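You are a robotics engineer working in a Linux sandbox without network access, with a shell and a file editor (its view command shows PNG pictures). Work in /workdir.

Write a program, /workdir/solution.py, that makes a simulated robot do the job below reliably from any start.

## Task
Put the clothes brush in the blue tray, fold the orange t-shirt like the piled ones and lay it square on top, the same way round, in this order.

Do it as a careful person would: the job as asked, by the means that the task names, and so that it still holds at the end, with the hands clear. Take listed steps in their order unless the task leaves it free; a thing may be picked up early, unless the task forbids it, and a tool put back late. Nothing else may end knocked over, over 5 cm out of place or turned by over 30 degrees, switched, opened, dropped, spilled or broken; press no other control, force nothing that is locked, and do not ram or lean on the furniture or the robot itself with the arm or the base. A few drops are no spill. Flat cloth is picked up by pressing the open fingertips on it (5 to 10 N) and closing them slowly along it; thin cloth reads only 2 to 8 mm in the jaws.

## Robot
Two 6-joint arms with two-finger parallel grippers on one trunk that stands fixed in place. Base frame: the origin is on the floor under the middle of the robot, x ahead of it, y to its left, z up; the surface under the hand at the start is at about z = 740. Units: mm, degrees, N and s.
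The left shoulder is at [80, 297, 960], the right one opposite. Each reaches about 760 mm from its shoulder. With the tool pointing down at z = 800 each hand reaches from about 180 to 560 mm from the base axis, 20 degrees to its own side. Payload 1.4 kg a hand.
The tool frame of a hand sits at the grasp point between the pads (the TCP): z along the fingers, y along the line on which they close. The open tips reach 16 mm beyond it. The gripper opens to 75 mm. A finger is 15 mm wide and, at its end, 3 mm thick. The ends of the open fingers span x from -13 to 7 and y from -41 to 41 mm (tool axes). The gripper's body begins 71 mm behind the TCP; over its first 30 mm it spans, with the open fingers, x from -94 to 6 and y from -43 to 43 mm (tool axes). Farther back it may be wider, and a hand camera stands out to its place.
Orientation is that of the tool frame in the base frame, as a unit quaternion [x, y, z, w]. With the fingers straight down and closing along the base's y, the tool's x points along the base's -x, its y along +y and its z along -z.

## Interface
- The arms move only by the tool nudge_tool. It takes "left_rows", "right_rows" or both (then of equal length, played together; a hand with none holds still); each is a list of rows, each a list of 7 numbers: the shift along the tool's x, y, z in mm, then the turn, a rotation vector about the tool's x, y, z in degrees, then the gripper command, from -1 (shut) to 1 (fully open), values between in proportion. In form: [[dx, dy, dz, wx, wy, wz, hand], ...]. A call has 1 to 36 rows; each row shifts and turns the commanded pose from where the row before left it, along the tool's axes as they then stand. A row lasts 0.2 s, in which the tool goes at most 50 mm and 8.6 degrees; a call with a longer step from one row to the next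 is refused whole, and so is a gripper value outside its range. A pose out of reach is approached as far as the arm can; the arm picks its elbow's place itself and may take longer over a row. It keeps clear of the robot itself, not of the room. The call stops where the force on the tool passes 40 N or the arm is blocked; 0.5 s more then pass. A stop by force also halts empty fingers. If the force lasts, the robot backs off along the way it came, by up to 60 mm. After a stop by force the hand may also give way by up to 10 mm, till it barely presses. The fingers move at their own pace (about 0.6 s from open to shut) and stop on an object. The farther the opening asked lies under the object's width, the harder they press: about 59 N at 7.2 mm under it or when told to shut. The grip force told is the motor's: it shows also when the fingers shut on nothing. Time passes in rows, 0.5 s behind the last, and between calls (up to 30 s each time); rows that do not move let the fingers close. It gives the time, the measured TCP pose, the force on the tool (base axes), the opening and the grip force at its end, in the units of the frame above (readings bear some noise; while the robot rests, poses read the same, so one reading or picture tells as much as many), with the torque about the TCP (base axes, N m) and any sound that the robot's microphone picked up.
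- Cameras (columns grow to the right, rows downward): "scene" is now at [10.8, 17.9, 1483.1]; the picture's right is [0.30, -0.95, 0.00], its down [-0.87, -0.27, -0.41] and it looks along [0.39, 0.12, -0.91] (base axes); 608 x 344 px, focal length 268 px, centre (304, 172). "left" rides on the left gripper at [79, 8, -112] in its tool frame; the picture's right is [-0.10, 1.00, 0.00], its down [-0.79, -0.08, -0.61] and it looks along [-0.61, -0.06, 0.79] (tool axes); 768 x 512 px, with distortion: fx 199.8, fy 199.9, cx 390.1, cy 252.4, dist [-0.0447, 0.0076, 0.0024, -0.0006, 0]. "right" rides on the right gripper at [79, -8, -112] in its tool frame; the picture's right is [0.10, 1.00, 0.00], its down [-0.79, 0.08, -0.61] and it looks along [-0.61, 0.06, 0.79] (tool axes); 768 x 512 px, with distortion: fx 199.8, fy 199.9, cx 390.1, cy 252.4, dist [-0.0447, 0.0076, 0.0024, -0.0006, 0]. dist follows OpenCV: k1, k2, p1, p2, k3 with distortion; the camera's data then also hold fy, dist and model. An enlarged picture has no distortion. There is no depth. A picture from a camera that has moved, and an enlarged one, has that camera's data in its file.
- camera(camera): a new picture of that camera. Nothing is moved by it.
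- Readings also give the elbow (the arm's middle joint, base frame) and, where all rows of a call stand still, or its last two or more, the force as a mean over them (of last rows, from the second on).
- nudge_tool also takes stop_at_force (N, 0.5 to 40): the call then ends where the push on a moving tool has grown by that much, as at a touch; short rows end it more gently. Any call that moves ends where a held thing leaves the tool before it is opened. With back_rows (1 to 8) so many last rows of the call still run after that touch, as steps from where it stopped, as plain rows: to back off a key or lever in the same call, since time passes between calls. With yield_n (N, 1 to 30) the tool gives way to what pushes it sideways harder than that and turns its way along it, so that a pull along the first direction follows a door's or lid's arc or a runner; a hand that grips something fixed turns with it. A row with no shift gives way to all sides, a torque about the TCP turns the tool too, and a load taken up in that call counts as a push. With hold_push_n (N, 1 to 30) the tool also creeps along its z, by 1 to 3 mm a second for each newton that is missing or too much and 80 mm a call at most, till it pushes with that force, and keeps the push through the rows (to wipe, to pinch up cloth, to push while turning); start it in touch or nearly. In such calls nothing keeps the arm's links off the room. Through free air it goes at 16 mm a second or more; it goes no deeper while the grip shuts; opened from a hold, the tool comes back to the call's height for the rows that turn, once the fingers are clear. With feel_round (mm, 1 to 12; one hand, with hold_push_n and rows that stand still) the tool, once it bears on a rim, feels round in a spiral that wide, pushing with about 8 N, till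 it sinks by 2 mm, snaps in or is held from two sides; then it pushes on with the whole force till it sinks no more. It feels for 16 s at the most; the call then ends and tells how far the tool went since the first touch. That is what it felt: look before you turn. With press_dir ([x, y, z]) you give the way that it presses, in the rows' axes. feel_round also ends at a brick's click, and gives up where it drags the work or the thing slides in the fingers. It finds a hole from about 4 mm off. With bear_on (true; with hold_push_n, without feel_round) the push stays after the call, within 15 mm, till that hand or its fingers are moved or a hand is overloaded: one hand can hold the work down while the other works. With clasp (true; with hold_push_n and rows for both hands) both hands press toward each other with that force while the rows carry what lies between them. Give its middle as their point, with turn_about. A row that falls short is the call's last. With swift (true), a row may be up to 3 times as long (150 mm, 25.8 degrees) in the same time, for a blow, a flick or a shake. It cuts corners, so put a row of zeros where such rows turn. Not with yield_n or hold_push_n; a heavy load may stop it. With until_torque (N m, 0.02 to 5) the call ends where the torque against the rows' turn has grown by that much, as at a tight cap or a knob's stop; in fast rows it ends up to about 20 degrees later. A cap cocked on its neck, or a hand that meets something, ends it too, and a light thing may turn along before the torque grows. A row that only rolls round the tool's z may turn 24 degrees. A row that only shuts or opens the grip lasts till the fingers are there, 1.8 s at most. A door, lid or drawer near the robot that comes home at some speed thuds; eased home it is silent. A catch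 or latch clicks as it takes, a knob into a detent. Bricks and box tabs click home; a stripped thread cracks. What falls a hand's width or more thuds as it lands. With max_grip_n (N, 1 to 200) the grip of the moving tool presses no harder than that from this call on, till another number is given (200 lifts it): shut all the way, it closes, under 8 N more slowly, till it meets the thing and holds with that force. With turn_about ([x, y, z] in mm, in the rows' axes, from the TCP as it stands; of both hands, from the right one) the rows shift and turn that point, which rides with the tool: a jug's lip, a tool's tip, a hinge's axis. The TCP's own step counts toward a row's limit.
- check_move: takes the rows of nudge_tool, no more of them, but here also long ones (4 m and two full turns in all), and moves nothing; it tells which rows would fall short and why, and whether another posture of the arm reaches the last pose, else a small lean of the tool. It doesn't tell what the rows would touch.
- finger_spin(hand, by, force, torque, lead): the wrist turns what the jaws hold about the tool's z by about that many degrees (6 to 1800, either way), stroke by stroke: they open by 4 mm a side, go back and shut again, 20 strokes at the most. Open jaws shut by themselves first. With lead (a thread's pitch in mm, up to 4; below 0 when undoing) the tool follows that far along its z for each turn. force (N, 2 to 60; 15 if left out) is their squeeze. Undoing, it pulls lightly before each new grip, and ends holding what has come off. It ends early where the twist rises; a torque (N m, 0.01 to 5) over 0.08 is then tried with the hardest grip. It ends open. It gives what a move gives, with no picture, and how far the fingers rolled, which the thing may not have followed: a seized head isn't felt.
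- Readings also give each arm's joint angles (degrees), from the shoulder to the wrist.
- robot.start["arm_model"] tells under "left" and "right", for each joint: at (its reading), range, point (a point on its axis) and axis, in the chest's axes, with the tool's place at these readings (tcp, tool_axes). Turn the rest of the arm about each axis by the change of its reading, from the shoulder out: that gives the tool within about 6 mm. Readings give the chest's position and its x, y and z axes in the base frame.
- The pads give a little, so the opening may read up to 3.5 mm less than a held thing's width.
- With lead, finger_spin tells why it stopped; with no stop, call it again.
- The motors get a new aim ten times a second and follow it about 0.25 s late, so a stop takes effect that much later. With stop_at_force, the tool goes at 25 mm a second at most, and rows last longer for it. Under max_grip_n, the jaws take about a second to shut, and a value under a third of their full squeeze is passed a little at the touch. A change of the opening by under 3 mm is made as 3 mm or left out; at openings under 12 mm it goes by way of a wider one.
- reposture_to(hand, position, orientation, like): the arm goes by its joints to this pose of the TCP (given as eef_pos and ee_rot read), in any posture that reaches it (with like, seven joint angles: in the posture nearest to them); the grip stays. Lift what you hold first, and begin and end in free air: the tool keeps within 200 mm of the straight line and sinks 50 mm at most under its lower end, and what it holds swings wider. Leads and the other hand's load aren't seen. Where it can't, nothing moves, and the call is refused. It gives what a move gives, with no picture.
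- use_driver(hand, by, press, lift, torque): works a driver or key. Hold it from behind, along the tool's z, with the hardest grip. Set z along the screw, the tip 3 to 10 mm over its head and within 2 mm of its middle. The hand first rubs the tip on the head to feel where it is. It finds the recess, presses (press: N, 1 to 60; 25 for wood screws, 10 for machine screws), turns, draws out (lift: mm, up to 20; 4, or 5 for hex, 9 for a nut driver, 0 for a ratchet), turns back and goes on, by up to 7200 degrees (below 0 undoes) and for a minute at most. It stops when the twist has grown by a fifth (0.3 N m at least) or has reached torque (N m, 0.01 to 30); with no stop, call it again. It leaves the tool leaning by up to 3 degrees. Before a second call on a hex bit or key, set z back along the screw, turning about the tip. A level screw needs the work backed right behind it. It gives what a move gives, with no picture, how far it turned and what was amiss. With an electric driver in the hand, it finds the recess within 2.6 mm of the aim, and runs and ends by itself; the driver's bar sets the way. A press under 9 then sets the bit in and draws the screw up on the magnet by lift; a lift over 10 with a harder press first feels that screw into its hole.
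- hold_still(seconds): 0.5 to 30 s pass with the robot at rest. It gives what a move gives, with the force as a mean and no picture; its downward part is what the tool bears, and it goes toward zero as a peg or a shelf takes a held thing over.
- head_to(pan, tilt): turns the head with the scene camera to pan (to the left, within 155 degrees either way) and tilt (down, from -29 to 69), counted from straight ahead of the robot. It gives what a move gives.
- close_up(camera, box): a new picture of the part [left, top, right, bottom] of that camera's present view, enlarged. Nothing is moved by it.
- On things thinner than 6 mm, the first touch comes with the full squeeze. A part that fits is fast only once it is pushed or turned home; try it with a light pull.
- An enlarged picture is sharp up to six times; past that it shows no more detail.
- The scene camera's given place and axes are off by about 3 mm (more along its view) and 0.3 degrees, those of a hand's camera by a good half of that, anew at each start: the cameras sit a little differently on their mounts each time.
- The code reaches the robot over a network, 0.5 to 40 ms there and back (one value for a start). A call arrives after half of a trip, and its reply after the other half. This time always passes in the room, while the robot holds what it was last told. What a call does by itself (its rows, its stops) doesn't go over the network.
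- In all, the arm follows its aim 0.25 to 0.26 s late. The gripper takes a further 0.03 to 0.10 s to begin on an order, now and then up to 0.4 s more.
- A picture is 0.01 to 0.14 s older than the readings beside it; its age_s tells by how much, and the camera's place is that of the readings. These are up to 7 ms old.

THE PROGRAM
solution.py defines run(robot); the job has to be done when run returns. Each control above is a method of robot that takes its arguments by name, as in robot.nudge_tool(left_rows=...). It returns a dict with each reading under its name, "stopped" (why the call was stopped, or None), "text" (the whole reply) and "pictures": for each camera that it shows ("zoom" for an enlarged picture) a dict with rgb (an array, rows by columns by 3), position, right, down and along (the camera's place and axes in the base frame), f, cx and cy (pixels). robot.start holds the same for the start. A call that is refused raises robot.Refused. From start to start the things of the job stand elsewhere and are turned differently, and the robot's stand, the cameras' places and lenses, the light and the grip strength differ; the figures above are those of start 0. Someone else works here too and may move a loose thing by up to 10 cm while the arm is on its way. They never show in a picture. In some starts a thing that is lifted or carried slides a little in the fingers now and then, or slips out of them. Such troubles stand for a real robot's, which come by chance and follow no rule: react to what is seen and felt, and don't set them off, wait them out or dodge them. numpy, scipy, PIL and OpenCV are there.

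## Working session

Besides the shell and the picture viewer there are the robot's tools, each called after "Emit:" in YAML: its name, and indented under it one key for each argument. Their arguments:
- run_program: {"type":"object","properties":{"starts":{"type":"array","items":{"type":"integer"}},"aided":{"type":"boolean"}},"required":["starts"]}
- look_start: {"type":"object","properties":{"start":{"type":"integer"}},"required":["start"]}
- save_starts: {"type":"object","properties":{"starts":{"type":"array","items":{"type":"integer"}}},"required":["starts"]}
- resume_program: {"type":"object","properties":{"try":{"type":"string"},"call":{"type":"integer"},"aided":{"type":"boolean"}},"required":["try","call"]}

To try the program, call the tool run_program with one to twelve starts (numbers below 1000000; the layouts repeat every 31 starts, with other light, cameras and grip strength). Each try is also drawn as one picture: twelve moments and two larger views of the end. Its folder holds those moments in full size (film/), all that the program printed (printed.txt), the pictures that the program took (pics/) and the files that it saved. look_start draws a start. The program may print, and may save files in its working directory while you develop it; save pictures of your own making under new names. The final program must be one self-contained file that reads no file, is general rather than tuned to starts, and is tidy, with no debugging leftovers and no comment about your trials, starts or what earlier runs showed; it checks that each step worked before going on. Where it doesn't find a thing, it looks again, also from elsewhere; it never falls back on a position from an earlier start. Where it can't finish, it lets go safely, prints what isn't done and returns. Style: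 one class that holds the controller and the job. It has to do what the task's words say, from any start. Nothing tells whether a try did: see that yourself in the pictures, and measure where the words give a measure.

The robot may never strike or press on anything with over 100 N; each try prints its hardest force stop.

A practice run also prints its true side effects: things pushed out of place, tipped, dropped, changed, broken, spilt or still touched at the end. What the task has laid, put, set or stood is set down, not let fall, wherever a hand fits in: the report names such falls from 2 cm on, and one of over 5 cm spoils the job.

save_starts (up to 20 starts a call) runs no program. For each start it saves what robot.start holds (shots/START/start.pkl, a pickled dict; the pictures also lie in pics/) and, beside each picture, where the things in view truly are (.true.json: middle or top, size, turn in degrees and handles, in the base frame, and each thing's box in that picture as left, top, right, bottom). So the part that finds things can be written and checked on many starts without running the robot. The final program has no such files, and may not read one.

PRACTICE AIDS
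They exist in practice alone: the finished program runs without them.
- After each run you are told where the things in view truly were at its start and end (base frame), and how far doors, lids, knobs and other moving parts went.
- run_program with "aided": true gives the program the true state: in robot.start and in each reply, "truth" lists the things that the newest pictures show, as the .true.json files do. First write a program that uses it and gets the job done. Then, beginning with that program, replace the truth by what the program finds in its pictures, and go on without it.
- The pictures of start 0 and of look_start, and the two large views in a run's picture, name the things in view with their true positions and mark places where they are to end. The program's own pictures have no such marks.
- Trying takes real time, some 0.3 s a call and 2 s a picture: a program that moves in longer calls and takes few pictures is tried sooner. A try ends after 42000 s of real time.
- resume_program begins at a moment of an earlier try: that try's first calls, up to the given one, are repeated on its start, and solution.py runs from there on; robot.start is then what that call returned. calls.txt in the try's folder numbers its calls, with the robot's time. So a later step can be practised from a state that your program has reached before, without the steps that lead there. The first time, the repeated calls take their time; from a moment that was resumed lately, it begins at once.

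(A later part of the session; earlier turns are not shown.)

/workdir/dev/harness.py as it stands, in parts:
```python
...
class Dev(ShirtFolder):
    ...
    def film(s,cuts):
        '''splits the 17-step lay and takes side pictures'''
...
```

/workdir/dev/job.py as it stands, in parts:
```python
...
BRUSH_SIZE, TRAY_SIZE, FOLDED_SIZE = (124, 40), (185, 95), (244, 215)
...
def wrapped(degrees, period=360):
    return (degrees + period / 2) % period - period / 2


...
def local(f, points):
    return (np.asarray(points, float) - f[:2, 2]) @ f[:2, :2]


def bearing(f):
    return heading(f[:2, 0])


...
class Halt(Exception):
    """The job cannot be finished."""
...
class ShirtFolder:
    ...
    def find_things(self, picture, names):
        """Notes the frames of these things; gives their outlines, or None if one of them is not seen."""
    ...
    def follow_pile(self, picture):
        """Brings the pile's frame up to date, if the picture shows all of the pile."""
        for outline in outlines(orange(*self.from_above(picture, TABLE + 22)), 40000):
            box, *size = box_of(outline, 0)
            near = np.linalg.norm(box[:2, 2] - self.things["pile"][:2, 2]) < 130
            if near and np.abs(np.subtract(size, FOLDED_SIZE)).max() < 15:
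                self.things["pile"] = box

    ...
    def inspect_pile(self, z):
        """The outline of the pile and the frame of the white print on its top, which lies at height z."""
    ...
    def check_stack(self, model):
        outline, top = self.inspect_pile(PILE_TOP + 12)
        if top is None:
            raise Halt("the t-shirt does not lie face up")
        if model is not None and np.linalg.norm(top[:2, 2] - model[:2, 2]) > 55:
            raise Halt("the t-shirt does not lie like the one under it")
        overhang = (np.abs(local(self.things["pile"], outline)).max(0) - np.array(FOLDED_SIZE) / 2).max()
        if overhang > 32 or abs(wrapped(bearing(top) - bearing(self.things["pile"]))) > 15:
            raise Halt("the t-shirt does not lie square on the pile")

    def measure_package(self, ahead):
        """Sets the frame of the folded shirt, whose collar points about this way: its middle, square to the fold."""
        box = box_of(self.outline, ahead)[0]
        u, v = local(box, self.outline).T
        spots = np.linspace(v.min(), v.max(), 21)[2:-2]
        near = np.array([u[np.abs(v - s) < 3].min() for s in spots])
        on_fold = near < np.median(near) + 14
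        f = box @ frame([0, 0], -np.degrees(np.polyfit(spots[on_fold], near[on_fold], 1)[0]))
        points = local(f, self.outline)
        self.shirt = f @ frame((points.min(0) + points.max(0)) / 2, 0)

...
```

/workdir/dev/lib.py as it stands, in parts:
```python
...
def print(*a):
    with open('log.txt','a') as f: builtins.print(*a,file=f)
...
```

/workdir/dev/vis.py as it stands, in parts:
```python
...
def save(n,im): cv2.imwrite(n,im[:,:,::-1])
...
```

View /workdir/dev/t.png

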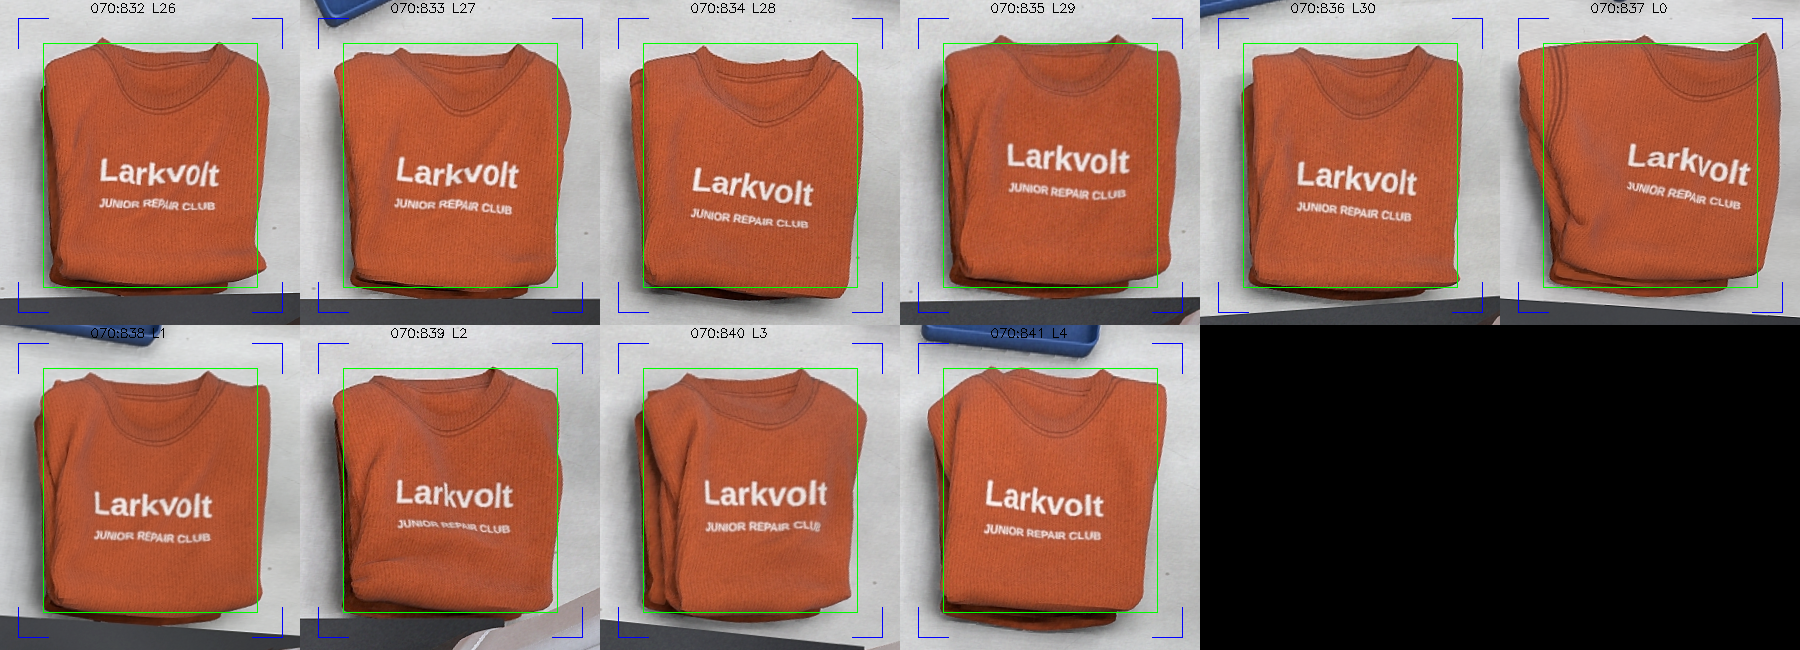

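View /workdir/dev/u.png

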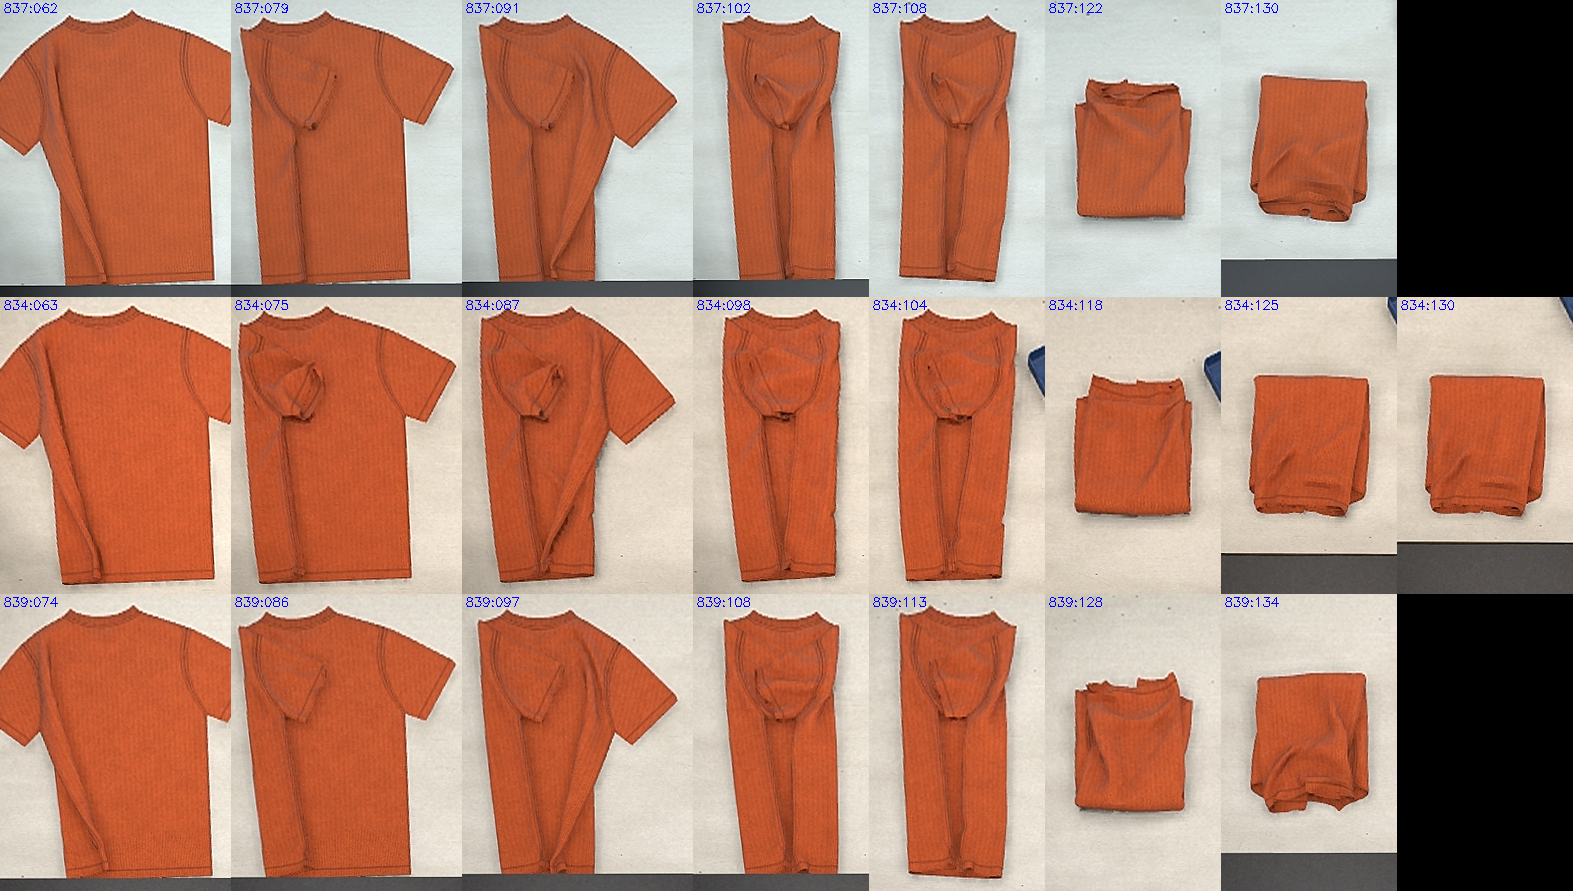

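```bash
cd /workdir/dev; sed -n 29,52p ../runs/070_start839/calls.txt | tr '\n' ';'; python - <<'EOF'
from PIL import Image, ImageDraw
import glob
pics=sorted(glob.glob('/workdir/runs/070_start839/pics/*.png'))
r=[i for i,p in enumerate(pics) if p.endswith('_right.png')]
z=[p for p in pics[r[5]:] if p.endswith('zoom.png')][:6]
o=Image.new('RGB',(400*4,400*1+0))
for k,p in enumerate([z[0],z[2],z[4],z[5]]):
    im=Image.open(p).convert('RGB').crop((340,60,580,300)).resize((400,400),Image.LANCZOS); ImageDraw.Draw(im).text((5,5),p[-12:],fill=(255,0,0)); o.paste(im,(400*k,0))
f=Image.open('/workdir/runs/070_start839/film.png').convert('RGB').crop((0,600,1280,1000))
oo=Image.new('RGB',(1600,800)); oo.paste(o,(0,0)); oo.paste(f,(0,400)); oo.save('/workdir/dev/u.png')
EOF
```

```text
29 46.9 s close_up;30 50.1 s nudge_tool;31 50.1 s close_up;32 52.1 s nudge_tool;33 53.7 s nudge_tool;34 55.4 s nudge_tool;35 57.2 s nudge_tool;36 59.4 s nudge_tool;37 61.9 s nudge_tool;38 62.7 s reposture_to;39 62.7 s close_up;40 66.2 s nudge_tool;41 66.3 s close_up;42 68.3 s nudge_tool;43 69.8 s nudge_tool;44 71.6 s nudge_tool;45 73.3 s nudge_tool;46 73.4 s close_up;47 75.4 s nudge_tool;48 77.7 s nudge_tool;49 80.5 s nudge_tool;50 80.5 s close_up;51 80.7 s close_up;52 84.4 s nudge_tool;
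```

View /workdir/dev/u.png

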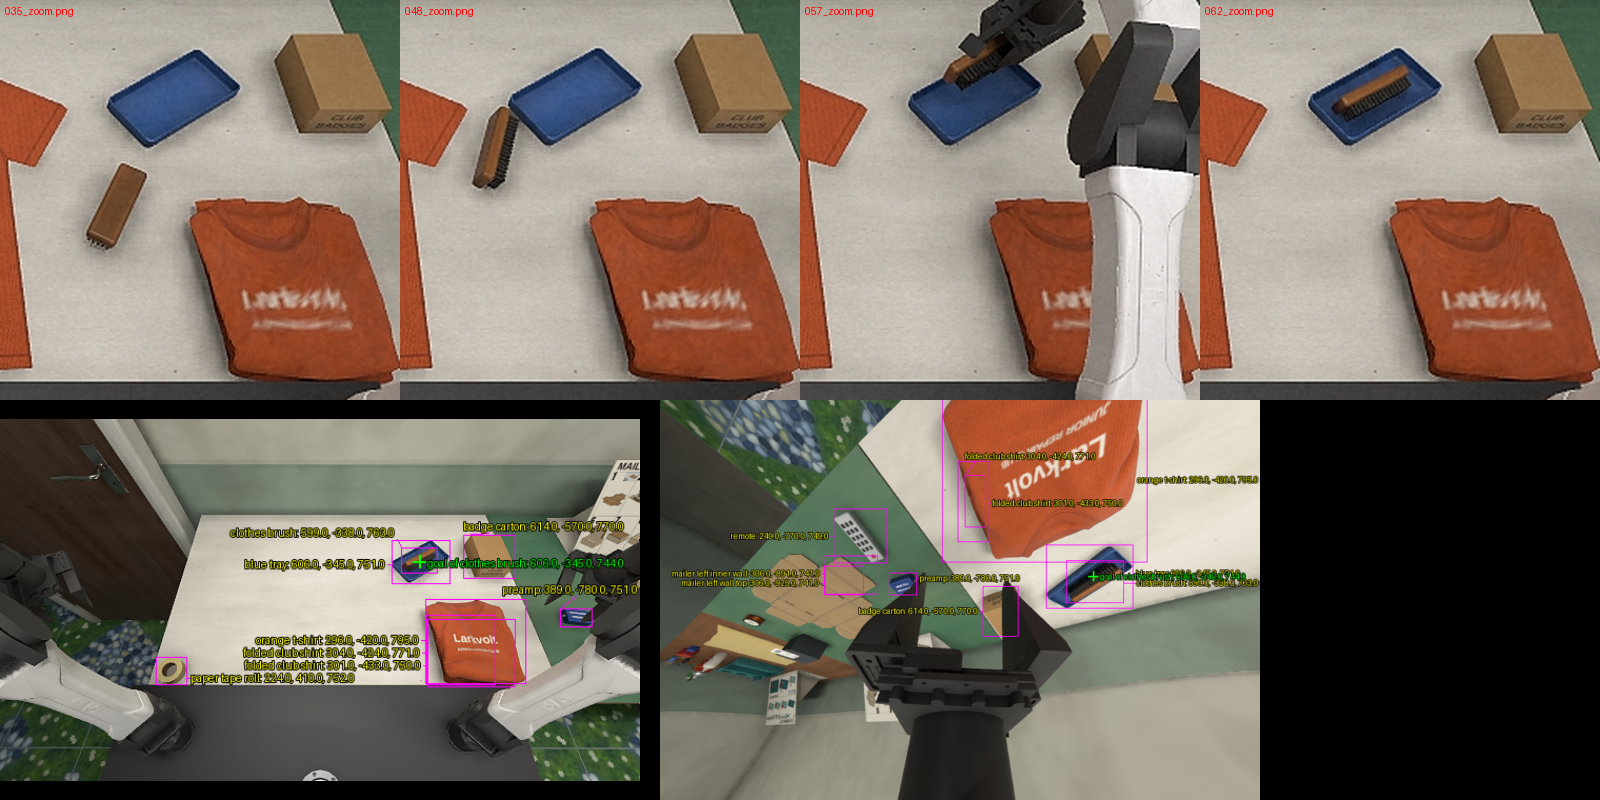

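```bash
cd /workdir/dev; cat > dchk.py <<'EOF'
import sys, json, glob, re, os, numpy as np, cv2
from PIL import Image
from multiprocessing import Pool
sys.path.insert(0,'.')
import job as J
def load(p):
    d=json.load(open(p[:-4]+'.json')); 
    d={k:(np.array(v) if isinstance(v,list) else v) for k,v in d.items()}
    d['rgb']=np.array(Image.open(p).convert('RGB'))
    return d
def setup(d):
    z=sorted(glob.glob(d+'/pics/*zoom.png'))
    S=J.ShirtFolder.__new__(J.ShirtFolder); S.arms={'right':{'points':np.array([[80,-297,960.]])}}; S.things={}; S.park=lambda:None
    S.find_things(load(z[0]),('tray','pile'))
    fs=[load(p) for p in z[-6:]]
    close=[i for i,p in enumerate(fs) if p['f']>fs[-2]['f']*1.3]
    if len(close)<2: return None
    S.follow_pile(fs[close[-2]-1])
    S.photograph=lambda *a: fs[close[-2]]; model=S.inspect_pile(J.PILE_TOP-2)[1]
    S.photograph=lambda *a: fs[-1]
    return S,model
def one(d):
    r=setup(d)
    if r is None: return d,None
    S,model=r
    o,top=S.inspect_pile(J.PILE_TOP+12); P=S.things['pile']; L=J.local(P,o); t=J.local(P,top[:2,2])
    try: S.check_stack(model); verdict=''
    except J.Halt as e: verdict=str(e)
    return d,(np.ptp(L,axis=0)-J.FOLDED_SIZE,(np.abs(L).max(0)-np.array(J.FOLDED_SIZE)/2),t[1]-(L[:,1].min()+L[:,1].max())/2,t-J.local(P,model[:2,2]),J.wrapped(J.bearing(top)-J.bearing(P)),verdict)
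if __name__=='__main__':
    ds=sorted(d for r in ('063','064','065','068','069','070') for d in glob.glob(f'../runs/{r}*_start*'))
    with Pool(4) as P: R=[(d,r) for d,r in P.map(one,ds) if r]
    A=np.array([[*r[0],*r[1],r[2],*r[3],r[4]] for d,r in R])
    print(len(R),'cols: size u,v | over u,v | print-mid | print-model u,v | turn'); print('mean',A.mean(0).round(1)); print('sd',A.std(0).round(1))
    for (d,r),a in zip(R,A):
        if r[5] or a[0]>20 or a[1]>26 or a[2]>18 or a[3]>20 or abs(a[4])>17 or abs(a[6])>20 or abs(a[7])>6: print(os.path.basename(d),a.round().astype(int),r[5])
EOF
python dchk.py
```

```text
68 cols: size u,v | over u,v | print-mid | print-model u,v | turn
mean [  8.8  11.    8.6  10.8  -8.7  17.1 -15.3  -0.2]
sd [5.6 7.7 2.8 4.5 6.9 9.7 7.2 3.8]
063_start776 [ 12  10   6  11 -16  31 -20   0] 
063_start778 [ 11  12   8  12 -14  10 -20  -4] 
063_start781 [ 12  16  10   9 -11  26 -20   2] 
063_start783 [  9   7   8  16 -11   3  -9   8] 
063_start784 [ -2  30   4  18  -3   3 -15  -7] 
063_start785 [ 18   9  11  20 -15  36 -10   9] 
064_start787 [ 17  10  14   6 -10  21 -22  -3] 
064_start791 [  5   8  10  14 -17  15 -22   3] 
064_start793 [ 19  21  11  16 -13  35 -22  -1] 
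064_start794 [  1   9   5   6 -20  40 -28   2] 
064_start798 [ 10  -1  12  10 -12  22 -13   9] 
065_start789 [ 16  -2  13  13 -14  35 -10   6] 
065_start801 [ 10  16   7  11  -7   5 -22  -8] 
065_start803 [  4  10   9   5 -12  30 -23  -1] 
065_start804 [ 17  15  10  14 -25  14 -29  -5] 
065_start822 [ 12   9  10  13 -15  14 -22  -5] 
068_start810 [ 17  25  13  19  -5  26 -22  -7] 
068_start814 [ -8   9   6  10 -12   9 -20  -4] 
068_start818 [ 11   3  12   4 -13  26 -21  -3] 
069_start819 [ 10  16   9  10  -9  37 -21   2] 
069_start824 [  7  13   9  24 -19   0 -15   4] 
069_start828 [ 11  12   7   6 -15  26 -23  -1] 
069_start829 [ 15  11  13   8 -16  18 -25  -2] 
069_start830 [  4  15   9  11  -8   9 -22  -2] 
070_start835 [ 15  20   9  14  -7  28 -22  -3] 
070_start837 [ 13  41   7  28 -39  24 -43  -9] 
```

```bash
cd /workdir/dev; python - <<'EOF'
s=open('job.py').read()
old=s[s.index('        overhang = (np.abs(local(self.things["pile"], outline))'):s.index("    def measure_package(self, ahead):")]
new='''        pile = self.things["pile"]
        edges = local(pile, outline)
        low, high = edges.min(0), edges.max(0)
        overhang = (np.maximum(high, -low) - np.array(FOLDED_SIZE) / 2).max()
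        if overhang > 32 or abs(wrapped(bearing(top) - bearing(pile))) > 15:
            raise Halt("the t-shirt does not lie square on the pile")
        off_centre = (local(pile, top[:2, 2]) - (low + high) / 2)[1]
        if abs(off_centre) > 24 or (high - low - FOLDED_SIZE).max() > 32:
            raise Halt("a side of the t-shirt has come unfolded")

'''
open('job.py','w').write(s.replace(old,new))
EOF
cp job.py job_v15.py; diff job_v14.py job_v15.py; python dchk.py | grep -E "t-shirt|cols"; awk 'length>120' job.py | wc -l; python -m pyflakes job.py 2>/dev/null; cp job.py ../solution.py
```

```text
963,964c963,967
<         overhang = (np.abs(local(self.things["pile"], outline)).max(0) - np.array(FOLDED_SIZE) / 2).max()
<         if overhang > 32 or abs(wrapped(bearing(top) - bearing(self.things["pile"]))) > 15:
---
>         pile = self.things["pile"]
>         edges = local(pile, outline)
>         low, high = edges.min(0), edges.max(0)
>         overhang = (np.maximum(high, -low) - np.array(FOLDED_SIZE) / 2).max()
>         if overhang > 32 or abs(wrapped(bearing(top) - bearing(pile))) > 15:
965a969,971
>         off_centre = (local(pile, top[:2, 2]) - (low + high) / 2)[1]
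>         if abs(off_centre) > 24 or (high - low - FOLDED_SIZE).max() > 32:
>             raise Halt("a side of the t-shirt has come unfolded")
68 cols: size u,v | over u,v | print-mid | print-model u,v | turn
065_start804 [ 17  15  10  14 -25  14 -29  -5] a side of the t-shirt has come unfolded
070_start837 [ 13  41   7  28 -39  24 -43  -9] a side of the t-shirt has come unfolded
0
```

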